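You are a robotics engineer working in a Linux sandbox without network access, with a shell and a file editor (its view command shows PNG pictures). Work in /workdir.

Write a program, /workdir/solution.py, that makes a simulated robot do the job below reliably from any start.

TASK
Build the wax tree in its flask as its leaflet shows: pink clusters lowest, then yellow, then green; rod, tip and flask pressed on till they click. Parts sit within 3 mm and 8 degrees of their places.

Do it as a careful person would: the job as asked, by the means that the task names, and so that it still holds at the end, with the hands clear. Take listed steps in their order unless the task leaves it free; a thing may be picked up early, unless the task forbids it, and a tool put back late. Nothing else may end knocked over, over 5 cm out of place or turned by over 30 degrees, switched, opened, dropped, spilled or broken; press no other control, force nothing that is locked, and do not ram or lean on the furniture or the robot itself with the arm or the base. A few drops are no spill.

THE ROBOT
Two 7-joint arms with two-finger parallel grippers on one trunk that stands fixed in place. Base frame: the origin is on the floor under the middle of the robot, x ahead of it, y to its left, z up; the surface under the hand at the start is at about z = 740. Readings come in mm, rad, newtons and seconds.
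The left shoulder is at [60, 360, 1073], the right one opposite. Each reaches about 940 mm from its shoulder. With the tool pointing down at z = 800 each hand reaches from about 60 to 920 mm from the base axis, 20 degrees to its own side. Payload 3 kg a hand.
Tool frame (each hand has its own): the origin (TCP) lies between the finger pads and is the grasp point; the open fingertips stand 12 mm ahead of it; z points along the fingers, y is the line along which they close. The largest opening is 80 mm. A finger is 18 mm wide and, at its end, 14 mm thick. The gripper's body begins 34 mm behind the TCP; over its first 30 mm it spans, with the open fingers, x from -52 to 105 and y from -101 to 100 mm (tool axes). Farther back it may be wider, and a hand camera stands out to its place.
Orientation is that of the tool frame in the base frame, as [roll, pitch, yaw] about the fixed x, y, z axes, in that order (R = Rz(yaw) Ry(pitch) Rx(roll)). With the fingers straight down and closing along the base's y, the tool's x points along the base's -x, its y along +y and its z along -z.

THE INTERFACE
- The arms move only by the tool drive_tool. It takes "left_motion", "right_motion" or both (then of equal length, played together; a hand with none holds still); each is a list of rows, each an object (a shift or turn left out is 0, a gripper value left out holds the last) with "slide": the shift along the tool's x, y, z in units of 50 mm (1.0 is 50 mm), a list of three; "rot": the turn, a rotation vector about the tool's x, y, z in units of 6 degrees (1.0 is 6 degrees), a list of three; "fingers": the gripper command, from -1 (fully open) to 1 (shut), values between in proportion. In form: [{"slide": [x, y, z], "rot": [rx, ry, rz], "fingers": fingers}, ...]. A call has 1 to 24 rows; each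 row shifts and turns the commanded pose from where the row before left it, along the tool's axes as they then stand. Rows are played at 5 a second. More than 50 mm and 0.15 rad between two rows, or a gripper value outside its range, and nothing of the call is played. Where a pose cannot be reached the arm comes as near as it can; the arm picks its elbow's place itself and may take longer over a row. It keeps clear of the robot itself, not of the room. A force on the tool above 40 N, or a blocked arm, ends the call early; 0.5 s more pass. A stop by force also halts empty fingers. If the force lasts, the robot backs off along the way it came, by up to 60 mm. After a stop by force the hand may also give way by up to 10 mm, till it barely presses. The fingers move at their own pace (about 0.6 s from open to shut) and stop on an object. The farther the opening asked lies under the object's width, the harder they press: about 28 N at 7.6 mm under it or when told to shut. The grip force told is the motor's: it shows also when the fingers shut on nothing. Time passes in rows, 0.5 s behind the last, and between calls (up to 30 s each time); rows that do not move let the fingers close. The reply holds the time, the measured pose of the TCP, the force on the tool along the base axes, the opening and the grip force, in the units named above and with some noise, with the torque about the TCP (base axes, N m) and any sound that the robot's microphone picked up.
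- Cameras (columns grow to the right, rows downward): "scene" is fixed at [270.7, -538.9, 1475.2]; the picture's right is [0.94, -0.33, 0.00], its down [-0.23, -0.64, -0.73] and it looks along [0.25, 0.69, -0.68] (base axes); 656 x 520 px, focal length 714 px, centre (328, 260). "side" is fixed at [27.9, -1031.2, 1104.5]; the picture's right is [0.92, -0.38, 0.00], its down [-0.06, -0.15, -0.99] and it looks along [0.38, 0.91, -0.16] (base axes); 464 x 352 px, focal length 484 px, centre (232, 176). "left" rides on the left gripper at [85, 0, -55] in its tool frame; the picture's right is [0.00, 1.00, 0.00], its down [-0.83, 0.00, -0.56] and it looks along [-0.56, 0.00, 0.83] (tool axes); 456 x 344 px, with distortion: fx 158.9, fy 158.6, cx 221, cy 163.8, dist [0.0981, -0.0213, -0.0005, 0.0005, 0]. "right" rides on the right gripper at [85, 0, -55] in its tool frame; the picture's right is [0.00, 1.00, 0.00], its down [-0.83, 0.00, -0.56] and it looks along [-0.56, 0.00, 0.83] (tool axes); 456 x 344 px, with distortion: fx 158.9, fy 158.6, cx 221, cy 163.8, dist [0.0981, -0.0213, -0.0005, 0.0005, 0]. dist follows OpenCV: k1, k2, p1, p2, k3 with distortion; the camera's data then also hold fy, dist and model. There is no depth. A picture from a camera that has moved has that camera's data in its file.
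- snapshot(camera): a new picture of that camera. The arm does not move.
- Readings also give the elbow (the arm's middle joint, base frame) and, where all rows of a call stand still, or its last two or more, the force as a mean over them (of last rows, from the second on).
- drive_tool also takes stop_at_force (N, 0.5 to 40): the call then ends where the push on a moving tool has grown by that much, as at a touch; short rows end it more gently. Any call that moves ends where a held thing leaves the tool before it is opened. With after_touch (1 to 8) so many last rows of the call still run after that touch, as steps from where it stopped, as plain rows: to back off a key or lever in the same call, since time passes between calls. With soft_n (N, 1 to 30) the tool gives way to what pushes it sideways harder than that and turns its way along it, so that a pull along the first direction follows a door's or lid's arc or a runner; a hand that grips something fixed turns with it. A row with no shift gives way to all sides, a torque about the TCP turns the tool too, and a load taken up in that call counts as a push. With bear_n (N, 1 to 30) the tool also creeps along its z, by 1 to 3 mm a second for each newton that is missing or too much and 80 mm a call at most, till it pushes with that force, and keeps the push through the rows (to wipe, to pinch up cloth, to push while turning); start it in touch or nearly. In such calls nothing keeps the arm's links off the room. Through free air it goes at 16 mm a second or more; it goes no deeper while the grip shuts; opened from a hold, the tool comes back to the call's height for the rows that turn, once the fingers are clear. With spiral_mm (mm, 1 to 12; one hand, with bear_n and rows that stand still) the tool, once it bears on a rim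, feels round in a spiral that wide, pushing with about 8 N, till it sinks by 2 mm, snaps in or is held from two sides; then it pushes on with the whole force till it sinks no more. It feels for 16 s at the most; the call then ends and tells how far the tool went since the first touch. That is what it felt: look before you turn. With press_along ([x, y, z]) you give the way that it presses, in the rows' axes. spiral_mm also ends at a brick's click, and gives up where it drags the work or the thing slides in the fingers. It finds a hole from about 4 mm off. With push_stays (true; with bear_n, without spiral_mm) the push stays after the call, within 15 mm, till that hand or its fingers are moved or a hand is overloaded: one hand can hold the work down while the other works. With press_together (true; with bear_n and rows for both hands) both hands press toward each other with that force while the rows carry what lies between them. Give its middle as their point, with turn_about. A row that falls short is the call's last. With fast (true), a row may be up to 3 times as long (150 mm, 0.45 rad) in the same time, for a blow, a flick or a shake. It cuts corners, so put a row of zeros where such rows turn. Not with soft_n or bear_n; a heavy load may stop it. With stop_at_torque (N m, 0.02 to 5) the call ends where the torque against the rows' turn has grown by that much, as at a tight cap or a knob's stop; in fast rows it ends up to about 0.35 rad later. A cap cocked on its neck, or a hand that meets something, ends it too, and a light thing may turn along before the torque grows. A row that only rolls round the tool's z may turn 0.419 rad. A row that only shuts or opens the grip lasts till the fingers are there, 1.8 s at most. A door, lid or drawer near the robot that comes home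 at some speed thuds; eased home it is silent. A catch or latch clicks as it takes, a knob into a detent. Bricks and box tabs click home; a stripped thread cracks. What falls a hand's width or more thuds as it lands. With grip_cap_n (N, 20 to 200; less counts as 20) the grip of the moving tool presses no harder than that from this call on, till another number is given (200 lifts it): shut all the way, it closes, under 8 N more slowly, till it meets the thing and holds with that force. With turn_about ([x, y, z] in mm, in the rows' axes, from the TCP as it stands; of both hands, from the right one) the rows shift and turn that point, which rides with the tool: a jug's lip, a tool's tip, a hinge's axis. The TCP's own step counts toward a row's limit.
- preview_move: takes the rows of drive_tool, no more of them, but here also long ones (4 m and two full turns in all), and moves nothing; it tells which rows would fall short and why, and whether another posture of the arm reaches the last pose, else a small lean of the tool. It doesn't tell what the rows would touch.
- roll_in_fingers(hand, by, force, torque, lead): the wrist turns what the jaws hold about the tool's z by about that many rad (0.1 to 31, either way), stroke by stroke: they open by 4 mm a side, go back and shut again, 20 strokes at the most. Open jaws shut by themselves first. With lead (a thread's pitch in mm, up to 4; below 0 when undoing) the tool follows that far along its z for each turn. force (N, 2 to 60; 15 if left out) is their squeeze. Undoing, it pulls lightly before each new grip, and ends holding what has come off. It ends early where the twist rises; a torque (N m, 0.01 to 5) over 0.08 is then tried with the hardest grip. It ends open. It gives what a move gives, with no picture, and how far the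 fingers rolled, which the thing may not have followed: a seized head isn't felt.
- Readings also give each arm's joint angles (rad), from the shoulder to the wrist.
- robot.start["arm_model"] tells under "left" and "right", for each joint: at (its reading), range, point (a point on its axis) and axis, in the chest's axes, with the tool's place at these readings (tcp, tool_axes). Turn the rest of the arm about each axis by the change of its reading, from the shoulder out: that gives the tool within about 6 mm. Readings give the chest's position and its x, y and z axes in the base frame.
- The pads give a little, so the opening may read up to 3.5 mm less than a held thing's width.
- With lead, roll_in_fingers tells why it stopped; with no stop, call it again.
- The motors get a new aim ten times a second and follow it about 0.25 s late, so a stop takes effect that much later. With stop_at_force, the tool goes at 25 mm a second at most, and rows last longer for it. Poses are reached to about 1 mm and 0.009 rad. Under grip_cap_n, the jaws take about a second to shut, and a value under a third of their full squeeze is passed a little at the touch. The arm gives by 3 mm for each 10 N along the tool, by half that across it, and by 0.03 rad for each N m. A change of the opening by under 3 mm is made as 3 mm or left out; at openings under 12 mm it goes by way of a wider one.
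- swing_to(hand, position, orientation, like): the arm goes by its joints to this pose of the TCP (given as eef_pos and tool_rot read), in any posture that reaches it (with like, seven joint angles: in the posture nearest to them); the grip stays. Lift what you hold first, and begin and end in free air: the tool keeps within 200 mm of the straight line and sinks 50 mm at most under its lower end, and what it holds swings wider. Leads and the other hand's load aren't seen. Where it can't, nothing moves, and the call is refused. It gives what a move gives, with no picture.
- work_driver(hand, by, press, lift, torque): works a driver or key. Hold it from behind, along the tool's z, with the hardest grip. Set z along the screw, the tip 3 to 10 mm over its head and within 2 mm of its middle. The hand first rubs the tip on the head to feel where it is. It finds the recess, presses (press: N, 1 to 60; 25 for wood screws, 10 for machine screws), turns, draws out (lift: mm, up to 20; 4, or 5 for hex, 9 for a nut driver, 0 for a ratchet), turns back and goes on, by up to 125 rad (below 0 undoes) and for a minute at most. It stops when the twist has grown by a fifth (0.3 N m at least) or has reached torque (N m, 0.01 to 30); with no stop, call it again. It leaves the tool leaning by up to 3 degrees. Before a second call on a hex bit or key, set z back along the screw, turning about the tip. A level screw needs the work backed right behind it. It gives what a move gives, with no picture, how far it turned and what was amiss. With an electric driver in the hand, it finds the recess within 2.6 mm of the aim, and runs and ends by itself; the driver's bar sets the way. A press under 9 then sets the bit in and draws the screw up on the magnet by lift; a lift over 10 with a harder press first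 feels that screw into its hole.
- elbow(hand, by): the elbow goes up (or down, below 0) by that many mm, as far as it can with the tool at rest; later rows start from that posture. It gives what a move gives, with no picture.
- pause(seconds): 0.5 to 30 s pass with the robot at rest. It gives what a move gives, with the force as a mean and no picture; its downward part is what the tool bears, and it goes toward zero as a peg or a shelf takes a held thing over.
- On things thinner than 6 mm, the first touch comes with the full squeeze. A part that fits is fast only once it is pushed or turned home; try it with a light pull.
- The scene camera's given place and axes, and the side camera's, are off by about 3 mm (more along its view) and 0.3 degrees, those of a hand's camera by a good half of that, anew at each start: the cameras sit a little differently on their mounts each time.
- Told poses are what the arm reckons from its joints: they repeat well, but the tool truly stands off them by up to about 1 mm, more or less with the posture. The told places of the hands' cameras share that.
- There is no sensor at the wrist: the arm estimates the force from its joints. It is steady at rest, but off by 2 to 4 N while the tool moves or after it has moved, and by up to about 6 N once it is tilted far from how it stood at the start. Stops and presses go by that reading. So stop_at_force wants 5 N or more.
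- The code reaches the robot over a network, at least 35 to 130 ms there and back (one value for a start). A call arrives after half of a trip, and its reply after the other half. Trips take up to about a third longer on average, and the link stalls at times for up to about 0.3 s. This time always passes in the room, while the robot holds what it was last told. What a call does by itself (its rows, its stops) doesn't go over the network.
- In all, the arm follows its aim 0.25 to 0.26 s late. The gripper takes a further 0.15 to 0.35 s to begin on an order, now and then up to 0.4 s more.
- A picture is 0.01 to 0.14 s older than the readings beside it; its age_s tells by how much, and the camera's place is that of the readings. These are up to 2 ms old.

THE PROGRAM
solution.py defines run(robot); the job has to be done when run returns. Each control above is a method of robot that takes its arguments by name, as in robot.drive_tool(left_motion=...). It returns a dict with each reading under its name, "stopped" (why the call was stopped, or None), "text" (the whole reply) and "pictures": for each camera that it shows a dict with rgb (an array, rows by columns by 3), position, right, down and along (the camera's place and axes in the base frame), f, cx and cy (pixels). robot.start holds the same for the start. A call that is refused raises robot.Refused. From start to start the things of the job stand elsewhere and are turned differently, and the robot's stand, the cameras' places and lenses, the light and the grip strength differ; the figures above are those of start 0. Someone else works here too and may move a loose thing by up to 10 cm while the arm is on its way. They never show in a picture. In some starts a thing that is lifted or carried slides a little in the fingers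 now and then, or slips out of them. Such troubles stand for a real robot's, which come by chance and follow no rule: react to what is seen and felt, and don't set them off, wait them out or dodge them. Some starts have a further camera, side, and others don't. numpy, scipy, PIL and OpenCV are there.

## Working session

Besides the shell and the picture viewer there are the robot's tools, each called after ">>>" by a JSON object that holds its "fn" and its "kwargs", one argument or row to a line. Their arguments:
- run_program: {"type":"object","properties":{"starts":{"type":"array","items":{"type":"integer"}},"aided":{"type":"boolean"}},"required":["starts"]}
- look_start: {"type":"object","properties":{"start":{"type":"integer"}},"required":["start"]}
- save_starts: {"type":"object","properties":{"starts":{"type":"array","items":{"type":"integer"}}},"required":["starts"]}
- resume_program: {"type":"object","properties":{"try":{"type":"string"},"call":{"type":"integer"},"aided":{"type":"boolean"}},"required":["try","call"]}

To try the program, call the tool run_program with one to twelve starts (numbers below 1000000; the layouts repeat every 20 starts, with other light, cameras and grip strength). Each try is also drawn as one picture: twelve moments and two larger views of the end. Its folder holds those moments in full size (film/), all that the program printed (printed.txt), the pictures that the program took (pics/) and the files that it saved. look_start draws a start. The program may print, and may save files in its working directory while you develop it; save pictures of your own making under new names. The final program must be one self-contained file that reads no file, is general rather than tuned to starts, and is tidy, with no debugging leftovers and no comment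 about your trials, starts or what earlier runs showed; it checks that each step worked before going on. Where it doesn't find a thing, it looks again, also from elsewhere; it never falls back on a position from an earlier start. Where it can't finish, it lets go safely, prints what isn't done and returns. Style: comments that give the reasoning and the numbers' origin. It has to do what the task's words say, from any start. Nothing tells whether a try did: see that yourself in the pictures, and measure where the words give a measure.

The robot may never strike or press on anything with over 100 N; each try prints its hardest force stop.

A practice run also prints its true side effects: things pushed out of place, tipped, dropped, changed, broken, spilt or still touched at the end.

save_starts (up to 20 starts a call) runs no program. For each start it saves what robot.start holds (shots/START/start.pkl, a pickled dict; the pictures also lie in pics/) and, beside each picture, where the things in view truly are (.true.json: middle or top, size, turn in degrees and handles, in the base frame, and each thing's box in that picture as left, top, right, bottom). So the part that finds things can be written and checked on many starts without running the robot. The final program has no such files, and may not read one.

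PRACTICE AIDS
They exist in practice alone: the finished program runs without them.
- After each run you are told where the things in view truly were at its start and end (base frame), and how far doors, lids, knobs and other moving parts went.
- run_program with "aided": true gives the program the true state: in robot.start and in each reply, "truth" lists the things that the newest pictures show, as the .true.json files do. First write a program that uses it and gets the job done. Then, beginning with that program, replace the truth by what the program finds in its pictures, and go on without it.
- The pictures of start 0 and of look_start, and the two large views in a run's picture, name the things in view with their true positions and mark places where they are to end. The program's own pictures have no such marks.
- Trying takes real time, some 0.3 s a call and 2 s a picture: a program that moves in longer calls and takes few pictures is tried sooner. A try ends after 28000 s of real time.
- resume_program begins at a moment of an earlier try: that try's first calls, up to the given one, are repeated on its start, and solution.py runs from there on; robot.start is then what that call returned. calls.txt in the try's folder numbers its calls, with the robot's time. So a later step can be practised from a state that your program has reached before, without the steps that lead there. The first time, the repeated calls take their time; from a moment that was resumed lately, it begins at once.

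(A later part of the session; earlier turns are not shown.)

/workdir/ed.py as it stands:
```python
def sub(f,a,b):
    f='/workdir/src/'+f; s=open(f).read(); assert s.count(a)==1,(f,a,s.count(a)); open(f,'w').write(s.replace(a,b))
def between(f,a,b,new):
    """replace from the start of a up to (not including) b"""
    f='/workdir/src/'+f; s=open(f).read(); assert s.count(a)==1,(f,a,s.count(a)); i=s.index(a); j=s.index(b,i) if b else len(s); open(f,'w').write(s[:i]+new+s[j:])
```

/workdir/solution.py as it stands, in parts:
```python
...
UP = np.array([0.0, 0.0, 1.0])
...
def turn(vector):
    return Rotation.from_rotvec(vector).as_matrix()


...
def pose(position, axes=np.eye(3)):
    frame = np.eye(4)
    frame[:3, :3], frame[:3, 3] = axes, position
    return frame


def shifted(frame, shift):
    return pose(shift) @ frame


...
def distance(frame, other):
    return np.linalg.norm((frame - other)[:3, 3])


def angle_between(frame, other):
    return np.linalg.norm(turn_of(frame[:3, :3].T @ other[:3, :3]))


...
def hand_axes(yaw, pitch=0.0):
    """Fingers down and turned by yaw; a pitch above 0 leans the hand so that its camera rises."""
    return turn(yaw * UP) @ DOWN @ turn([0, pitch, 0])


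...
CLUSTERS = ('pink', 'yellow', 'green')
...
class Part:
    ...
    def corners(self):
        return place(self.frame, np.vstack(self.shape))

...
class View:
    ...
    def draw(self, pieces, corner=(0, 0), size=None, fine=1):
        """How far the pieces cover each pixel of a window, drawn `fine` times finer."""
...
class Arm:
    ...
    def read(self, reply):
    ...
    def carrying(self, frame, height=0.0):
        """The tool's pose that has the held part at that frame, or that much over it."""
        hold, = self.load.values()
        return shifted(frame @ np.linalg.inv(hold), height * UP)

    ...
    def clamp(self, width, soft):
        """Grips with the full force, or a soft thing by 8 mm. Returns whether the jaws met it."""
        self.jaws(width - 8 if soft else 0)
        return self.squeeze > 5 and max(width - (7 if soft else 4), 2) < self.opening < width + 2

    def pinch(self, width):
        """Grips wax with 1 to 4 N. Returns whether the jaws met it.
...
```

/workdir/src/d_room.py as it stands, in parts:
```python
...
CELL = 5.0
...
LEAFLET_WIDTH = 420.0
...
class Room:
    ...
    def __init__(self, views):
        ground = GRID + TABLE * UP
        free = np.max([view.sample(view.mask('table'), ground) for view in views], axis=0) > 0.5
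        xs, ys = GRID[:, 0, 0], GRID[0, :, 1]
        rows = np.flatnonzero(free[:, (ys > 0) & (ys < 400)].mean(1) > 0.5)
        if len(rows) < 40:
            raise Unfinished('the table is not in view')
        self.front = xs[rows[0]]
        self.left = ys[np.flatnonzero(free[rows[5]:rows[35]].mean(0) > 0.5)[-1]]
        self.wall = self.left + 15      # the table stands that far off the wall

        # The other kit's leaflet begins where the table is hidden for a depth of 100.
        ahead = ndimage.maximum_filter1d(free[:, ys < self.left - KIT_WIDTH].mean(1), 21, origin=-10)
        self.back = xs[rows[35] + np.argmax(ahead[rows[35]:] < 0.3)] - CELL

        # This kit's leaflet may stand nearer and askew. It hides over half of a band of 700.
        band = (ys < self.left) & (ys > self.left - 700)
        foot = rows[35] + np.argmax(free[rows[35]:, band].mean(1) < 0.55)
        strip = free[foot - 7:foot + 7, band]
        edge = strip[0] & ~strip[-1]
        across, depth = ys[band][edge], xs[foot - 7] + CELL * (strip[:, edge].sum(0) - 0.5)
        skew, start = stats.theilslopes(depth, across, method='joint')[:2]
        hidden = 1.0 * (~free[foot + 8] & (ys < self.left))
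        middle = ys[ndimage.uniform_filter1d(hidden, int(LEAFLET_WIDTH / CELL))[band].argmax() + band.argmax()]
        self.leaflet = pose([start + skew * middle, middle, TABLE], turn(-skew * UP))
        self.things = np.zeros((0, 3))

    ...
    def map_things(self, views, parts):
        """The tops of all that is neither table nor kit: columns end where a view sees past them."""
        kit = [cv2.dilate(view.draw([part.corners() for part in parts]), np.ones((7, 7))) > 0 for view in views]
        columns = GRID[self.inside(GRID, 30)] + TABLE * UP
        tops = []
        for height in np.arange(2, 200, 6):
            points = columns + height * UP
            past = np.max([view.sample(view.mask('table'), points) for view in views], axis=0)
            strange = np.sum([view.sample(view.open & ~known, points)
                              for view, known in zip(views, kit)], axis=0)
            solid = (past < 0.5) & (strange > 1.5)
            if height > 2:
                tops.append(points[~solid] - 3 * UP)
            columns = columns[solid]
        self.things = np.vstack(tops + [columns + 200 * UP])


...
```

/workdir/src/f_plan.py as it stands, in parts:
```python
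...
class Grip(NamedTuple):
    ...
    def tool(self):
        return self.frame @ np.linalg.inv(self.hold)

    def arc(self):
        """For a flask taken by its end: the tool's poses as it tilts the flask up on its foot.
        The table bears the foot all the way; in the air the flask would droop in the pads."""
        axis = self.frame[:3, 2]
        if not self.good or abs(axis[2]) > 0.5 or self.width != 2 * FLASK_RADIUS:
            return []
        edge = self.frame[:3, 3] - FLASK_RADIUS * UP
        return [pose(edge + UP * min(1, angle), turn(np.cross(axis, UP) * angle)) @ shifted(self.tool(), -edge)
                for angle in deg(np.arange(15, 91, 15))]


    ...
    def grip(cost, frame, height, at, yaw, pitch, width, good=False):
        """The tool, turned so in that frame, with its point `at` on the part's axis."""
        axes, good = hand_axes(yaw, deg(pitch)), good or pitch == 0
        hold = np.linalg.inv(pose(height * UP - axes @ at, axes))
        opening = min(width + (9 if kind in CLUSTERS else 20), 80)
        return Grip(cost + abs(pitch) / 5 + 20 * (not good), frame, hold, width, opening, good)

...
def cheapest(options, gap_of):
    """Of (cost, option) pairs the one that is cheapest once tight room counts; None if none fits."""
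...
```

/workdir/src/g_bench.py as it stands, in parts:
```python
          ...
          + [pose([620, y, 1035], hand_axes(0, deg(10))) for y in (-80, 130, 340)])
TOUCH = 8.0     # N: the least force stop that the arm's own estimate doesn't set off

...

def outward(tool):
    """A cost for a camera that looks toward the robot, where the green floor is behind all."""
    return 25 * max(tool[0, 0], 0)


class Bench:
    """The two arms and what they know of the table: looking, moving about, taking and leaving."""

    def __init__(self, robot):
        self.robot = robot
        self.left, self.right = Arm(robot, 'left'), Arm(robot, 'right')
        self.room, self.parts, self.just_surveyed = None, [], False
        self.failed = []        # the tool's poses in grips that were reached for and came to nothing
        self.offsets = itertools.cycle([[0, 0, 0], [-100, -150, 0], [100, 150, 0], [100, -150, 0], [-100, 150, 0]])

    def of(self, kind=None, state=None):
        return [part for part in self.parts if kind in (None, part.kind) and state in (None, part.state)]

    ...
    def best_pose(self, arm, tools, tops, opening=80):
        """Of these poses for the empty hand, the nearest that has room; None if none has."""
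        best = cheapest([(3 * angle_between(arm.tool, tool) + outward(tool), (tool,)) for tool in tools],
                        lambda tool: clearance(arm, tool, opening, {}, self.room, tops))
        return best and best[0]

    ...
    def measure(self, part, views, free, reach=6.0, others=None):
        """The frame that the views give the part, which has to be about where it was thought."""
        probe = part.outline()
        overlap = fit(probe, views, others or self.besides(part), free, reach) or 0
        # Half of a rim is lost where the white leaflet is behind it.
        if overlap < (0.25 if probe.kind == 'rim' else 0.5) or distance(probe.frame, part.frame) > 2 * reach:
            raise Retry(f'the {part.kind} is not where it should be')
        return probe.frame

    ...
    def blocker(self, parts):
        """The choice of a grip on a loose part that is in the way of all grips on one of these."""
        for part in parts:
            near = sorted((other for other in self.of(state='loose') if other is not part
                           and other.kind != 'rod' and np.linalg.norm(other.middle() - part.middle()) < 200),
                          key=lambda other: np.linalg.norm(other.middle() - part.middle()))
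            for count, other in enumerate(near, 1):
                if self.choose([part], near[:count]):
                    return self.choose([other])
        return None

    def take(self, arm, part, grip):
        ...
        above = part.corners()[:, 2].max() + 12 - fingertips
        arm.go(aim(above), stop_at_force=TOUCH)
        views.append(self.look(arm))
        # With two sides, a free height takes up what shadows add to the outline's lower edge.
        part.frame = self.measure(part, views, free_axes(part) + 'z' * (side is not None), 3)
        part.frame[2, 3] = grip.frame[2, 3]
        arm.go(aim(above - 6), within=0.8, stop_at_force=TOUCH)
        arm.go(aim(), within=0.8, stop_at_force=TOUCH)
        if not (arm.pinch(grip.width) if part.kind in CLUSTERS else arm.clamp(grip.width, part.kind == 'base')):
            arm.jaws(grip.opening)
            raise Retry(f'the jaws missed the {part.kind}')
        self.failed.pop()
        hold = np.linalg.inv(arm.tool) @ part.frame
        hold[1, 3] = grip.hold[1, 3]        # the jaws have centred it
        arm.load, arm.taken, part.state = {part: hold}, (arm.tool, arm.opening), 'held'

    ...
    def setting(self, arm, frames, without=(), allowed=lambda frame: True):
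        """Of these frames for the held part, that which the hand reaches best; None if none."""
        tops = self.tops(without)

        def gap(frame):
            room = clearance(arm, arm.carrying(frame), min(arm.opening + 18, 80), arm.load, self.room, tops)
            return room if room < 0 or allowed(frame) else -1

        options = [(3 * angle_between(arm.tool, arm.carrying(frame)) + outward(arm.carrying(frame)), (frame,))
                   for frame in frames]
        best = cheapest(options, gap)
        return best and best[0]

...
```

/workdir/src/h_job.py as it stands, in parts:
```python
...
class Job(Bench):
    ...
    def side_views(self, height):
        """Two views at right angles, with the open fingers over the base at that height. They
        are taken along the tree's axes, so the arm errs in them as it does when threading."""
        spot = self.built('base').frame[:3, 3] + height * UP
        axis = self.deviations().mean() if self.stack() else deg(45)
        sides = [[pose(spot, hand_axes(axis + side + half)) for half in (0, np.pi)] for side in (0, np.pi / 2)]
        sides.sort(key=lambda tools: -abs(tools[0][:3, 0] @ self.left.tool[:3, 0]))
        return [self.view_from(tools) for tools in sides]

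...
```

```bash
cd /workdir; python3 - <<'EOF'
from ed import *
sub('d_room.py','''        hidden = 1.0 * (~free[foot + 8] & (ys < self.left))
        middle = ys[ndimage.uniform_filter1d(hidden, int(LEAFLET_WIDTH / CELL))[band].argmax() + band.argmax()]
''','''        hidden = 1.0 * (~free[foot + 8] & (ys < self.left))
        middle = ys[band][ndimage.uniform_filter1d(hidden, int(LEAFLET_WIDTH / CELL))[band].argmax()]
''')
sub('d_room.py','''        kit = [cv2.dilate(view.draw([part.corners() for part in parts]), np.ones((7, 7))) > 0 for view in views]
''','''        hulls = [part.corners() for part in parts]
        kit = [cv2.dilate(view.draw(hulls), np.ones((7, 7))) > 0 for view in views]
''')
sub('f_plan.py','''        return [pose(edge + UP * min(1, angle), turn(np.cross(axis, UP) * angle)) @ shifted(self.tool(), -edge)
''','''        about_edge = shifted(self.tool(), -edge)
        return [pose(edge + UP * min(1, angle), turn(np.cross(axis, UP) * angle)) @ about_edge
''')
sub('g_bench.py','''        self.offsets = itertools.cycle([[0, 0, 0], [-100, -150, 0], [100, 150, 0], [100, -150, 0], [-100, 150, 0]])
''','''        self.offsets = itertools.cycle(ELSEWHERE)
''')
sub('g_bench.py','''TOUCH = 8.0 ''','''ELSEWHERE = [(0, 0, 0), (-100, -150, 0), (100, 150, 0), (100, -150, 0), (-100, 150, 0)]
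TOUCH = 8.0 ''')
sub('g_bench.py','''        # Half of a rim is lost where the white leaflet is behind it.
        if overlap < (0.25 if probe.kind == 'rim' else 0.5) or distance(probe.frame, part.frame) > 2 * reach:
''','''        least = 0.25 if probe.kind == 'rim' else 0.5    # a rim is lost where the leaflet is behind it
        if overlap < least or distance(probe.frame, part.frame) > 2 * reach:
''')
sub('g_bench.py','''            near = sorted((other for other in self.of(state='loose') if other is not part
                           and other.kind != 'rod' and np.linalg.norm(other.middle() - part.middle()) < 200),
                          key=lambda other: np.linalg.norm(other.middle() - part.middle()))
''','''            gaps = {other: np.linalg.norm(other.middle() - part.middle())
                    for other in self.of(state='loose') if other is not part and other.kind != 'rod'}
            near = sorted((other for other in gaps if gaps[other] < 200), key=gaps.get)
''')
sub('g_bench.py','''        if not (arm.pinch(grip.width) if part.kind in CLUSTERS else arm.clamp(grip.width, part.kind == 'base')):
''','''        fragile, soft = part.kind in CLUSTERS, part.kind == 'base'
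        if not (arm.pinch(grip.width) if fragile else arm.clamp(grip.width, soft)):
''')
sub('g_bench.py','''        options = [(3 * angle_between(arm.tool, arm.carrying(frame)) + outward(arm.carrying(frame)), (frame,))
                   for frame in frames]
        best = cheapest(options, gap)
''','''        best = cheapest([(effort(arm, arm.carrying(frame)), (frame,)) for frame in frames], gap)
''')
sub('g_bench.py','''cheapest([(3 * angle_between(arm.tool, tool) + outward(tool), (tool,)) for tool in tools],''','''cheapest([(effort(arm, tool), (tool,)) for tool in tools],''')
between('g_bench.py','def outward(tool):','\n\nclass Bench','''def effort(arm, tool):
    """A pose's cost: the turn to it, and a camera that looks toward the robot and the green floor."""
    return 3 * angle_between(arm.tool, tool) + 25 * max(tool[0, 0], 0)
''')
sub('h_job.py','''        sides = [[pose(spot, hand_axes(axis + side + half)) for half in (0, np.pi)] for side in (0, np.pi / 2)]
''','''        sides = [[pose(spot, hand_axes(axis + side + half)) for half in (0, np.pi)]
                 for side in (0, np.pi / 2)]
''')
EOF
./mk.sh; python3 - <<'EOF'
import ast,collections
t=ast.parse(open('solution.py').read())
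used=collections.Counter(n.id for n in ast.walk(t) if isinstance(n,ast.Name) and isinstance(n.ctx,ast.Load))
used+=collections.Counter(n.attr for n in ast.walk(t) if isinstance(n,ast.Attribute) and isinstance(n.ctx,ast.Load))
for n in ast.walk(t):
    names=[]
    if isinstance(n,(ast.FunctionDef,ast.ClassDef)): names=[n.name]+([a.arg for a in n.args.args] if isinstance(n,ast.FunctionDef) else [])
    if isinstance(n,ast.Name) and isinstance(n.ctx,ast.Store): names=[n.id]
    if isinstance(n,ast.Attribute) and isinstance(n.ctx,ast.Store): names=[n.attr]
    if isinstance(n,ast.alias): names=[n.asname or n.name]
    for x in names:
        if not used[x] and x not in('_','__init__'): print('unused',x)
EOF
python3 t8.py | head -3; wc -l solution.py; grep -n "open(\|pickle\|truth" solution.py
```

```text
unused run
0  green:23/w47 flask:35/w60 0s
1  flask:R35/w60 1s
2  flask:35/w60 0s
1606 solution.py
```

>>> {"fn": "run_program", "kwargs": {
  "starts": [1000,1001,1002,1003,1004,1005,1006,1007,1008,1009]
}}

```text
start 1000: the program ran to its end; ended at 1151 s after 780 calls; force stops 0; side effects: none; picture: runs/054_start1000/film.png
truly, at the start (base frame, mm): sprue base middle [491.0, 105.0, 748.0], turned 65.0 degrees; bead cluster middle [367.0, 120.0, 746.0], turned 156.0 degrees; bead cluster middle [442.0, 384.0, 746.0], turned 33.0 degrees; disc cluster middle [552.0, 324.0, 746.0], turned -86.0 degrees; disc cluster middle [410.0, 202.0, 746.0], turned -12.0 degrees; earring cluster middle [400.0, 50.0, 746.0], turned 108.0 degrees; earring cluster middle [329.0, 208.0, 746.0], turned -122.0 degrees; earring cluster middle [656.0, 357.0, 746.0], turned 104.0 degrees; earring cluster middle [301.0, 51.0, 746.0], turned 142.0 degrees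; flask sleeve middle [638.0, 203.0, 757.0], turned -121.0 degrees; sprue rod middle [555.0, 20.0, 805.0], turned -90.0 degrees; wax tip middle [594.0, 118.0, 747.0], turned -49.0 degrees; casting flask middle [534.0, -126.0, 770.0], turned 91.0 degrees; hatch panel middle [540.0, -263.0, 786.0], turned 180.0 degrees; wax tree leaflet middle [804.0, 186.0, 873.0], turned -91.0 degrees; barrel panel middle [540.0, -305.0, 786.0], turned 0.0 degrees
truly, at the end (base frame, mm): sprue base middle [350.0, -90.0, 748.0], turned 61.0 degrees; bead cluster middle [350.0, -90.0, 776.0], turned -59.0 degrees; bead cluster middle [350.0, -90.0, 766.0], turned 31.0 degrees; disc cluster middle [350.0, -91.0, 798.0], turned 121.0 degrees; disc cluster middle [350.0, -91.0, 787.0], turned 31.0 degrees; earring cluster middle [351.0, -90.0, 821.0], turned -58.0 degrees; earring cluster middle [350.0, -91.0, 843.0], turned 121.0 degrees; earring cluster middle [351.0, -90.0, 832.0], turned 30.0 degrees; earring cluster middle [351.0, -90.0, 810.0], turned -149.0 degrees; flask sleeve middle [350.0, -90.0, 877.0], turned -122.0 degrees; sprue rod middle [350.0, -90.0, 802.0], turned -90.0 degrees; wax tip middle [350.0, -90.0, 857.0], turned -49.0 degrees; casting flask middle [350.0, -90.0, 809.0], turned 90.0 degrees; end plate middle [408.0, -280.0, 753.0], turned -90.0 degrees; hatch panel middle [540.0, -263.0, 786.0], turned 180.0 degrees; barrel panel middle [540.0, -305.0, 786.0], turned 0.0 degrees
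Step 1 (base): the base is not where it should be.
The tree stands in its flask.

start 1001: the program ran to its end; ended at 1156 s after 801 calls; force stops 0; side effects: none; picture: runs/054_start1001/film.png
truly, at the start (base frame, mm): sprue base middle [734.0, 231.0, 748.0], turned 81.0 degrees; bead cluster middle [745.0, 124.0, 746.0], turned -64.0 degrees; bead cluster middle [649.0, 152.0, 746.0], turned 2.0 degrees; disc cluster middle [592.0, 388.0, 746.0], turned 114.0 degrees; disc cluster middle [851.0, 326.0, 746.0], turned -56.0 degrees; earring cluster middle [566.0, 129.0, 746.0], turned 56.0 degrees; earring cluster middle [559.0, 239.0, 746.0], turned 94.0 degrees; earring cluster middle [622.0, 307.0, 746.0], turned 101.0 degrees; earring cluster middle [583.0, 7.0, 746.0], turned 119.0 degrees; flask sleeve middle [626.0, -125.0, 757.0], turned 75.0 degrees; sprue rod middle [755.0, 20.0, 805.0], turned -90.0 degrees; wax tip middle [630.0, 94.0, 747.0], turned 17.0 degrees; casting flask middle [795.0, -117.0, 770.0], turned -92.0 degrees; hatch panel middle [740.0, -263.0, 786.0], turned 180.0 degrees; barrel panel middle [740.0, -305.0, 786.0], turned 0.0 degrees; end plate middle [608.0, -280.0, 753.0], turned -90.0 degrees
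truly, at the end (base frame, mm): sprue base middle [669.0, 229.0, 748.0], turned 112.0 degrees; bead cluster middle [669.0, 229.0, 776.0], turned 90.0 degrees; bead cluster middle [670.0, 229.0, 766.0], turned 0.0 degrees; disc cluster middle [669.0, 229.0, 787.0], turned 180.0 degrees; disc cluster middle [669.0, 229.0, 798.0], turned -90.0 degrees; earring cluster middle [669.0, 229.0, 821.0], turned -90.0 degrees; earring cluster middle [669.0, 229.0, 810.0], turned 179.0 degrees; earring cluster middle [669.0, 229.0, 843.0], turned 91.0 degrees; earring cluster middle [669.0, 229.0, 832.0], turned 1.0 degrees; flask sleeve middle [669.0, 229.0, 877.0], turned 44.0 degrees; sprue rod middle [669.0, 229.0, 802.0], turned -90.0 degrees; wax tip middle [669.0, 229.0, 857.0], turned 15.0 degrees; casting flask middle [669.0, 229.0, 809.0], turned 12.0 degrees; wax tree leaflet middle [1012.0, 148.0, 873.0], turned -90.0 degrees; bearing bush middle [508.0, -425.0, 748.0], turned -90.0 degrees
Step 11 (tip): stopped in row 6 (left hand): the held thing left the tool; the commanded pose is now the measured one.
Step 12 (flask): stopped in row 4 (left hand): the held thing left the tool; the commanded pose is now the measured one.
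The tree stands in its flask.

start 1002: the program ran to its end; ended at 1018 s after 660 calls; force stops 0; side effects: none; picture: runs/054_start1002/film.png
truly, at the start (base frame, mm): sprue base middle [408.0, -88.0, 748.0], turned -1.0 degrees; bead cluster middle [518.0, 178.0, 746.0], turned 97.0 degrees; bead cluster middle [523.0, 456.0, 746.0], turned 37.0 degrees; disc cluster middle [609.0, 358.0, 746.0], turned -169.0 degrees; disc cluster middle [343.0, 26.0, 746.0], turned 82.0 degrees; earring cluster middle [542.0, 265.0, 746.0], turned 105.0 degrees; earring cluster middle [442.0, 269.0, 746.0], turned -10.0 degrees; earring cluster middle [524.0, 393.0, 746.0], turned -174.0 degrees; earring cluster middle [411.0, 208.0, 746.0], turned -102.0 degrees; flask sleeve middle [507.0, 78.0, 757.0], turned 31.0 degrees; sprue rod middle [605.0, 70.0, 805.0], turned -90.0 degrees; wax tip middle [442.0, 342.0, 747.0], turned -50.0 degrees; casting flask middle [621.0, -110.0, 770.0], turned -129.0 degrees; hatch panel middle [590.0, -213.0, 786.0], turned 180.0 degrees; barrel panel middle [590.0, -255.0, 786.0], turned 0.0 degrees; end plate middle [458.0, -230.0, 753.0], turned -90.0 degrees
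truly, at the end (base frame, mm): sprue base middle [430.0, -10.0, 748.0], turned -92.0 degrees; bead cluster middle [430.0, -10.0, 776.0], turned -61.0 degrees; bead cluster middle [431.0, -10.0, 766.0], turned 29.0 degrees; disc cluster middle [430.0, -11.0, 787.0], turned 30.0 degrees; disc cluster middle [430.0, -10.0, 798.0], turned 119.0 degrees; earring cluster middle [430.0, -10.0, 832.0], turned -152.0 degrees; earring cluster middle [431.0, -10.0, 821.0], turned -62.0 degrees; earring cluster middle [430.0, -10.0, 810.0], turned 31.0 degrees; earring cluster middle [430.0, -10.0, 843.0], turned 118.0 degrees; flask sleeve middle [430.0, -11.0, 877.0], turned 105.0 degrees; sprue rod middle [430.0, -10.0, 802.0], turned -91.0 degrees; wax tip middle [430.0, -10.0, 857.0], turned -51.0 degrees; casting flask middle [430.0, -10.0, 809.0], turned 105.0 degrees; end plate middle [458.0, -230.0, 753.0], turned -90.0 degrees; hatch panel middle [590.0, -213.0, 786.0], turned 180.0 degrees; barrel panel middle [590.0, -255.0, 786.0], turned 0.0 degrees
The tree stands in its flask.

start 1003: the program ran to its end; ended at 1136 s after 738 calls; force stops 0; side effects: none; picture: runs/054_start1003/film.png
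truly, at the start (base frame, mm): sprue base middle [386.0, 56.0, 748.0], turned 145.0 degrees; bead cluster middle [423.0, 467.0, 746.0], turned -52.0 degrees; bead cluster middle [369.0, 274.0, 746.0], turned 162.0 degrees; disc cluster middle [445.0, 153.0, 746.0], turned 41.0 degrees; disc cluster middle [605.0, 54.0, 746.0], turned -107.0 degrees; earring cluster middle [593.0, 366.0, 746.0], turned 178.0 degrees; earring cluster middle [538.0, 210.0, 746.0], turned 20.0 degrees; earring cluster middle [601.0, 442.0, 746.0], turned -137.0 degrees; earring cluster middle [660.0, 300.0, 746.0], turned 134.0 degrees; flask sleeve middle [497.0, 23.0, 757.0], turned -8.0 degrees; sprue rod middle [605.0, 120.0, 805.0], turned -90.0 degrees; wax tip middle [546.0, 137.0, 747.0], turned -83.0 degrees; casting flask middle [659.0, -57.0, 770.0], turned 26.0 degrees; hatch panel middle [590.0, -163.0, 786.0], turned 180.0 degrees; barrel panel middle [590.0, -205.0, 786.0], turned 0.0 degrees; barrel panel middle [590.0, -243.0, 786.0], turned 0.0 degrees
truly, at the end (base frame, mm): sprue base middle [370.0, 51.0, 748.0], turned 145.0 degrees; bead cluster middle [370.0, 51.0, 766.0], turned -2.0 degrees; bead cluster middle [370.0, 51.0, 776.0], turned -92.0 degrees; disc cluster middle [370.0, 50.0, 787.0], turned 178.0 degrees; disc cluster middle [370.0, 50.0, 798.0], turned -92.0 degrees; earring cluster middle [370.0, 51.0, 821.0], turned 86.0 degrees; earring cluster middle [370.0, 50.0, 832.0], turned -2.0 degrees; earring cluster middle [370.0, 51.0, 810.0], turned 180.0 degrees; earring cluster middle [370.0, 50.0, 843.0], turned 88.0 degrees; flask sleeve middle [371.0, 51.0, 877.0], turned -10.0 degrees; sprue rod middle [370.0, 51.0, 802.0], turned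 -90.0 degrees; wax tip middle [370.0, 51.0, 857.0], turned -8.0 degrees; casting flask middle [370.0, 51.0, 809.0], turned 45.0 degrees; end plate middle [458.0, -180.0, 753.0], turned -90.0 degrees; hatch panel middle [590.0, -163.0, 786.0], turned 180.0 degrees; barrel panel middle [590.0, -205.0, 786.0], turned 0.0 degrees
The tree stands in its flask.

start 1004: the program ran to its end; ended at 1099 s after 710 calls; force stops 0; side effects: none; picture: runs/054_start1004/film.png
truly, at the start (base frame, mm): sprue base middle [723.0, 251.0, 748.0], turned -166.0 degrees; bead cluster middle [566.0, 416.0, 746.0], turned 173.0 degrees; bead cluster middle [646.0, 162.0, 746.0], turned -151.0 degrees; disc cluster middle [598.0, 86.0, 746.0], turned -42.0 degrees; disc cluster middle [385.0, 266.0, 746.0], turned -99.0 degrees; earring cluster middle [648.0, 345.0, 746.0], turned 40.0 degrees; earring cluster middle [562.0, 232.0, 746.0], turned 144.0 degrees; earring cluster middle [522.0, -2.0, 746.0], turned -1.0 degrees; earring cluster middle [413.0, 116.0, 746.0], turned -90.0 degrees; flask sleeve middle [439.0, -84.0, 757.0], turned -154.0 degrees; sprue rod middle [655.0, 20.0, 805.0], turned -90.0 degrees; wax tip middle [517.0, 163.0, 747.0], turned -144.0 degrees; casting flask middle [643.0, -125.0, 770.0], turned 148.0 degrees; hatch panel middle [640.0, -263.0, 786.0], turned 180.0 degrees; barrel panel middle [640.0, -305.0, 786.0], turned 0.0 degrees; barrel panel middle [640.0, -343.0, 786.0], turned 0.0 degrees
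truly, at the end (base frame, mm): sprue base middle [487.0, 331.0, 748.0], turned -166.0 degrees; bead cluster middle [487.0, 331.0, 766.0], turned 178.0 degrees; bead cluster middle [487.0, 331.0, 776.0], turned -92.0 degrees; disc cluster middle [487.0, 331.0, 787.0], turned -1.0 degrees; disc cluster middle [487.0, 331.0, 798.0], turned 87.0 degrees; earring cluster middle [487.0, 331.0, 810.0], turned -1.0 degrees; earring cluster middle [487.0, 331.0, 832.0], turned 178.0 degrees; earring cluster middle [487.0, 331.0, 843.0], turned -92.0 degrees; earring cluster middle [487.0, 331.0, 821.0], turned 89.0 degrees; flask sleeve middle [487.0, 331.0, 877.0], turned -156.0 degrees; sprue rod middle [487.0, 331.0, 802.0], turned -89.0 degrees; wax tip middle [487.0, 331.0, 858.0], turned -152.0 degrees; casting flask middle [487.0, 331.0, 809.0], turned 76.0 degrees; bearing bush middle [408.0, -425.0, 748.0], turned -90.0 degrees; contact ring middle [465.0, -454.0, 746.0], turned -90.0 degrees; shaft spacer middle [475.0, -398.0, 751.0], turned -90.0 degrees
The tree stands in its flask.

start 1005: the program ran to its end; ended at 1113 s after 701 calls; force stops 0; side effects: none; picture: runs/054_start1005/film.png
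truly, at the start (base frame, mm): sprue base middle [491.0, 181.0, 748.0], turned 155.0 degrees; bead cluster middle [451.0, 297.0, 746.0], turned -86.0 degrees; bead cluster middle [502.0, 516.0, 746.0], turned -168.0 degrees; disc cluster middle [642.0, 328.0, 746.0], turned -126.0 degrees; disc cluster middle [578.0, 24.0, 746.0], turned 143.0 degrees; earring cluster middle [593.0, 258.0, 746.0], turned 18.0 degrees; earring cluster middle [666.0, 175.0, 746.0], turned 47.0 degrees; earring cluster middle [394.0, 157.0, 746.0], turned -30.0 degrees; earring cluster middle [556.0, 325.0, 746.0], turned -177.0 degrees; flask sleeve middle [344.0, 307.0, 757.0], turned 153.0 degrees; sprue rod middle [605.0, 120.0, 805.0], turned -90.0 degrees; wax tip middle [573.0, 176.0, 747.0], turned -119.0 degrees; casting flask middle [415.0, -13.0, 770.0], turned 76.0 degrees; hatch panel middle [590.0, -163.0, 786.0], turned 180.0 degrees; barrel panel middle [590.0, -205.0, 786.0], turned 0.0 degrees; wax tree leaflet middle [853.0, 159.0, 873.0], turned -91.0 degrees
truly, at the end (base frame, mm): sprue base middle [490.0, 180.0, 748.0], turned 157.0 degrees; bead cluster middle [490.0, 179.0, 776.0], turned 78.0 degrees; bead cluster middle [490.0, 179.0, 766.0], turned 167.0 degrees; disc cluster middle [490.0, 179.0, 787.0], turned -12.0 degrees; disc cluster middle [490.0, 179.0, 798.0], turned -102.0 degrees; earring cluster middle [490.0, 180.0, 832.0], turned -10.0 degrees; earring cluster middle [490.0, 180.0, 843.0], turned 79.0 degrees; earring cluster middle [490.0, 180.0, 810.0], turned -12.0 degrees; earring cluster middle [490.0, 180.0, 821.0], turned 78.0 degrees; flask sleeve middle [490.0, 180.0, 877.0], turned 151.0 degrees; sprue rod middle [490.0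, 180.0, 802.0], turned -89.0 degrees; wax tip middle [490.0, 180.0, 857.0], turned -118.0 degrees; casting flask middle [490.0, 180.0, 809.0], turned 120.0 degrees; wax tree leaflet middle [853.0, 159.0, 873.0], turned -91.0 degrees; hatch panel middle [590.0, -163.0, 786.0], turned 180.0 degrees; end plate middle [458.0, -180.0, 753.0], turned -90.0 degrees
Step 6 (yellow): the yellow is not where it should be.
The tree stands in its flask.

start 1006: the program ran to its end; ended at 1428 s after 974 calls; force stops 1, the hardest at 83 N; side effects: none; picture: runs/054_start1006/film.png
truly, at the start (base frame, mm): sprue base middle [514.0, -51.0, 748.0], turned -122.0 degrees; bead cluster middle [799.0, 232.0, 746.0], turned -118.0 degrees; bead cluster middle [503.0, 46.0, 746.0], turned -137.0 degrees; disc cluster middle [492.0, 261.0, 746.0], turned 123.0 degrees; disc cluster middle [642.0, 26.0, 746.0], turned -57.0 degrees; earring cluster middle [828.0, 171.0, 746.0], turned -175.0 degrees; earring cluster middle [610.0, 153.0, 746.0], turned -51.0 degrees; earring cluster middle [721.0, 381.0, 746.0], turned 164.0 degrees; earring cluster middle [597.0, 305.0, 746.0], turned 21.0 degrees; flask sleeve middle [648.0, -65.0, 757.0], turned -34.0 degrees; sprue rod middle [755.0, 20.0, 805.0], turned -90.0 degrees; wax tip middle [743.0, 201.0, 747.0], turned -24.0 degrees; casting flask middle [790.0, -120.0, 770.0], turned 11.0 degrees; end plate middle [608.0, -280.0, 753.0], turned -90.0 degrees; hatch panel middle [740.0, -263.0, 786.0], turned 180.0 degrees; barrel panel middle [740.0, -305.0, 786.0], turned 0.0 degrees
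truly, at the end (base frame, mm): sprue base middle [515.0, -51.0, 748.0], turned -122.0 degrees; bead cluster middle [514.0, -51.0, 776.0], turned -123.0 degrees; bead cluster middle [514.0, -51.0, 766.0], turned 146.0 degrees; disc cluster middle [514.0, -51.0, 787.0], turned -33.0 degrees; disc cluster middle [514.0, -51.0, 798.0], turned 57.0 degrees; earring cluster middle [515.0, -50.0, 843.0], turned 58.0 degrees; earring cluster middle [515.0, -51.0, 832.0], turned 148.0 degrees; earring cluster middle [514.0, -50.0, 810.0], turned -32.0 degrees; earring cluster middle [515.0, -50.0, 821.0], turned 58.0 degrees; flask sleeve middle [623.0, -46.0, 772.0], turned -45.0 degrees; sprue rod middle [515.0, -51.0, 802.0], turned -90.0 degrees; wax tip middle [515.0, -51.0, 857.0], turned -24.0 degrees; casting flask middle [515.0, -51.0, 809.0], turned 177.0 degrees; hatch panel middle [740.0, -263.0, 786.0], turned 180.0 degrees; end plate middle [608.0, -280.0, 753.0], turned -90.0 degrees; barrel panel middle [740.0, -305.0, 786.0], turned 0.0 degrees
Step 13 (sleeve): stopped in row 6 (left hand): the held thing left the tool; the commanded pose is now the measured one.
Step 13 (sleeve): stopped in row 2 (left hand): the force on the tool changed by as much as was asked; the commanded pose now lies on the row's line, as far along as the tool got.
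Step 13 (sleeve): the sleeve is not where it should be.
Step 13 (sleeve): stopped in row 7 (left hand): the force on the tool changed by as much as was asked; the commanded pose now lies on the row's line, as far along as the tool got.
Step 13 (sleeve): the sleeve is not where it should be.
Step 13 (sleeve): stopped in row 7 (left hand): the force on the tool changed by as much as was asked; the commanded pose now lies on the row's line, as far along as the tool got.
Step 13 (sleeve): stopped in row 2 (left hand): the force on the tool passed its limit at 83 N (the readings are from after the stop); the commanded pose is now the measured one.
Step 13 (sleeve): stopped in row 7 (left hand): the force on the tool changed by as much as was asked; the commanded pose now lies on the row's line, as far along as the tool got.
Not done: sleeve; the sleeve could not be put in its place.

start 1007: the program ran to its end; ended at 1053 s after 662 calls; force stops 0; side effects: none; picture: runs/054_start1007/film.png
truly, at the start (base frame, mm): sprue base middle [435.0, 115.0, 748.0], turned -3.0 degrees; bead cluster middle [583.0, -112.0, 746.0], turned 25.0 degrees; bead cluster middle [445.0, 214.0, 746.0], turned -102.0 degrees; disc cluster middle [699.0, 73.0, 746.0], turned -14.0 degrees; disc cluster middle [445.0, -133.0, 746.0], turned 164.0 degrees; earring cluster middle [487.0, 313.0, 746.0], turned -110.0 degrees; earring cluster middle [604.0, 186.0, 746.0], turned -62.0 degrees; earring cluster middle [696.0, 194.0, 746.0], turned -171.0 degrees; earring cluster middle [506.0, 199.0, 746.0], turned -96.0 degrees; flask sleeve middle [403.0, 4.0, 757.0], turned 17.0 degrees; sprue rod middle [655.0, 20.0, 805.0], turned -90.0 degrees; wax tip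 middle [631.0, 68.0, 747.0], turned -11.0 degrees; casting flask middle [536.0, 68.0, 770.0], turned 81.0 degrees; hatch panel middle [640.0, -263.0, 786.0], turned 180.0 degrees; end plate middle [508.0, -280.0, 753.0], turned -90.0 degrees; barrel panel middle [640.0, -305.0, 786.0], turned 0.0 degrees
truly, at the end (base frame, mm): sprue base middle [629.0, 328.0, 748.0], turned -2.0 degrees; bead cluster middle [629.0, 329.0, 776.0], turned 89.0 degrees; bead cluster middle [629.0, 329.0, 766.0], turned 179.0 degrees; disc cluster middle [629.0, 328.0, 798.0], turned -91.0 degrees; disc cluster middle [629.0, 329.0, 787.0], turned 179.0 degrees; earring cluster middle [629.0, 329.0, 821.0], turned 89.0 degrees; earring cluster middle [629.0, 329.0, 832.0], turned 179.0 degrees; earring cluster middle [629.0, 329.0, 843.0], turned 88.0 degrees; flask sleeve middle [630.0, 328.0, 877.0], turned 15.0 degrees; sprue rod middle [629.0, 328.0, 802.0], turned -90.0 degrees; wax tip middle [629.0, 328.0, 857.0], turned -56.0 degrees; casting flask middle [629.0, 328.0, 809.0], turned 85.0 degrees; wax tree leaflet middle [887.0, 185.0, 873.0], turned -97.0 degrees; bearing bush middle [408.0, -425.0, 748.0], turned -90.0 degrees; contact ring middle [465.0, -454.0, 746.0], turned -90.0 degrees; shaft spacer middle [475.0, -398.0, 751.0], turned -90.0 degrees
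Step 4 (pink): the pink is not where it should be.
The tree stands in its flask.

start 1008: the program ran to its end; ended at 1389 s after 877 calls; force stops 0; side effects: none; picture: runs/054_start1008/film.png
truly, at the start (base frame, mm): sprue base middle [511.0, -74.0, 748.0], turned -82.0 degrees; bead cluster middle [290.0, 242.0, 746.0], turned 103.0 degrees; bead cluster middle [563.0, 142.0, 746.0], turned 57.0 degrees; disc cluster middle [457.0, 246.0, 746.0], turned -36.0 degrees; disc cluster middle [544.0, 401.0, 746.0], turned -165.0 degrees; earring cluster middle [627.0, 35.0, 746.0], turned -153.0 degrees; earring cluster middle [650.0, 132.0, 746.0], turned 9.0 degrees; earring cluster middle [382.0, 222.0, 746.0], turned -128.0 degrees; earring cluster middle [576.0, 311.0, 746.0], turned -64.0 degrees; flask sleeve middle [461.0, 165.0, 757.0], turned 3.0 degrees; sprue rod middle [555.0, 20.0, 805.0], turned -90.0 degrees; wax tip middle [583.0, -113.0, 747.0], turned 41.0 degrees; casting flask middle [336.0, -111.0, 770.0], turned -162.0 degrees; hatch panel middle [540.0, -263.0, 786.0], turned 180.0 degrees; barrel panel middle [540.0, -305.0, 786.0], turned 0.0 degrees; barrel panel middle [540.0, -343.0, 786.0], turned 0.0 degrees
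truly, at the end (base frame, mm): sprue base middle [331.0, 69.0, 748.0], turned -142.0 degrees; bead cluster middle [331.0, 69.0, 776.0], turned -117.0 degrees; bead cluster middle [330.0, 69.0, 766.0], turned -27.0 degrees; disc cluster middle [331.0, 69.0, 798.0], turned 65.0 degrees; disc cluster middle [331.0, 69.0, 787.0], turned 155.0 degrees; earring cluster middle [331.0, 69.0, 832.0], turned 155.0 degrees; earring cluster middle [331.0, 69.0, 843.0], turned -115.0 degrees; earring cluster middle [331.0, 69.0, 821.0], turned 64.0 degrees; earring cluster middle [331.0, 69.0, 810.0], turned 154.0 degrees; flask sleeve middle [331.0, 68.0, 877.0], turned -2.0 degrees; sprue rod middle [331.0, 69.0, 802.0], turned -90.0 degrees; wax tip middle [331.0, 69.0, 857.0], turned 41.0 degrees; casting flask middle [331.0, 69.0, 809.0], turned 15.0 degrees; bearing bush middle [308.0, -425.0, 748.0], turned -90.0 degrees; contact ring middle [365.0, -454.0, 746.0], turned -90.0 degrees; shaft spacer middle [375.0, -398.0, 751.0], turned -90.0 degrees
Step 1 (base): the base is not where it should be.
Step 12 (flask): the left hand stays 7 mm short of its aim.
Step 13 (sleeve): stopped in row 5 (left hand): the held thing left the tool; the commanded pose is now the measured one.
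The tree stands in its flask.

start 1009: the program ran to its end; ended at 1071 s after 713 calls; force stops 0; side effects: none; picture: runs/054_start1009/film.png
truly, at the start (base frame, mm): sprue base middle [481.0, 395.0, 748.0], turned -138.0 degrees; bead cluster middle [637.0, 85.0, 746.0], turned -88.0 degrees; bead cluster middle [640.0, 232.0, 746.0], turned -92.0 degrees; disc cluster middle [324.0, 89.0, 746.0], turned -75.0 degrees; disc cluster middle [317.0, -31.0, 746.0], turned -43.0 degrees; earring cluster middle [618.0, 304.0, 746.0], turned -165.0 degrees; earring cluster middle [433.0, 225.0, 746.0], turned 42.0 degrees; earring cluster middle [455.0, -23.0, 746.0], turned -27.0 degrees; earring cluster middle [394.0, 100.0, 746.0], turned -47.0 degrees; flask sleeve middle [548.0, 153.0, 757.0], turned -24.0 degrees; sprue rod middle [555.0, 20.0, 805.0], turned -90.0 degrees; wax tip middle [656.0, 13.0, 747.0], turned -133.0 degrees; casting flask middle [623.0, -91.0, 770.0], turned 52.0 degrees; wax tree leaflet middle [800.0, 147.0, 873.0], turned -89.0 degrees; hatch panel middle [540.0, -263.0, 786.0], turned 180.0 degrees; barrel panel middle [540.0, -305.0, 786.0], turned 0.0 degrees
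truly, at the end (base frame, mm): sprue base middle [489.0, 330.0, 748.0], turned -138.0 degrees; bead cluster middle [489.0, 330.0, 776.0], turned -3.0 degrees; bead cluster middle [489.0, 330.0, 766.0], turned -91.0 degrees; disc cluster middle [489.0, 330.0, 798.0], turned -3.0 degrees; disc cluster middle [489.0, 330.0, 787.0], turned 87.0 degrees; earring cluster middle [489.0, 330.0, 843.0], turned 176.0 degrees; earring cluster middle [489.0, 330.0, 832.0], turned 85.0 degrees; earring cluster middle [489.0, 330.0, 810.0], turned 88.0 degrees; earring cluster middle [489.0, 331.0, 821.0], turned -4.0 degrees; flask sleeve middle [490.0, 330.0, 877.0], turned -26.0 degrees; sprue rod middle [489.0, 330.0, 802.0], turned -90.0 degrees; wax tip middle [489.0, 330.0, 857.0], turned 154.0 degrees; casting flask middle [489.0, 330.0, 809.0], turned 30.0 degrees; wax tree leaflet middle [800.0, 147.0, 873.0], turned -89.0 degrees; bearing bush middle [308.0, -425.0, 748.0], turned -90.0 degrees; contact ring middle [365.0, -454.0, 746.0], turned -90.0 degrees
Step 12 (flask): stopped in row 4 (left hand): the held thing left the tool; the commanded pose is now the measured one.
The tree stands in its flask.
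```

```bash
cd /workdir; ls; wc -l src/*; cat runs/054_start1006/printed.txt; grep -n -i "stop" runs/054_start1006/calls.txt | tail -40; wc -l runs/054_start1006/calls.txt
```

```text
__pycache__
dbg72.png
ds.py
e1.py
e2.py
e3.py
e4.py
e5.py
ed.py
exp.sh
exp022.py
exp_head.py
fitleaf.py
free1.png
free2.png
hist.py
layouts.pkl
lib0.py
lk.py
lk2.py
lk3.py
mk.sh
mont.py
mounts.pkl
pics
rooms.pkl
rooms2.pkl
rs.py
runs
shots
slips.py
solution.py
sr.py
src
src_037
src_040
src_043
src_046
src_052
start0
t1.py
t10.py
t11.py
t12.py
t13.py
t14.py
t15.py
t16.py
t17.py
t18.py
t19.py
t2.py
t20.py
t21.py
t22.py
t23.py
t24.py
t25.py
t26.py
t27.py
t28.py
t29.py
t3.py
t4.py
t5.py
t6.py
t7.py
t8.py
t9.py
tb.py
tools.py
truth_all.txt
v
x1.py
x2.py
   74 src/a_head.py
   78 src/b_shapes.py
  281 src/c_vision.py
  155 src/d_room.py
  185 src/e_arm.py
  159 src/f_plan.py
  374 src/g_bench.py
  300 src/h_job.py
  128 src/z_dev.py
 1734 total
Step 13 (sleeve): stopped in row 6 (left hand): the held thing left the tool; the commanded pose is now the measured one.
Step 13 (sleeve): stopped in row 2 (left hand): the force on the tool changed by as much as was asked; the commanded pose now lies on the row's line, as far along as the tool got.
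Step 13 (sleeve): the sleeve is not where it should be.
Step 13 (sleeve): stopped in row 7 (left hand): the force on the tool changed by as much as was asked; the commanded pose now lies on the row's line, as far along as the tool got.
Step 13 (sleeve): the sleeve is not where it should be.
Step 13 (sleeve): stopped in row 7 (left hand): the force on the tool changed by as much as was asked; the commanded pose now lies on the row's line, as far along as the tool got.
Step 13 (sleeve): stopped in row 2 (left hand): the force on the tool passed its limit at 83 N (the readings are from after the stop); the commanded pose is now the measured one.
Step 13 (sleeve): stopped in row 7 (left hand): the force on the tool changed by as much as was asked; the commanded pose now lies on the row's line, as far along as the tool got.
Not done: sleeve; the sleeve could not be put in its place.
974 runs/054_start1006/calls.txt
```

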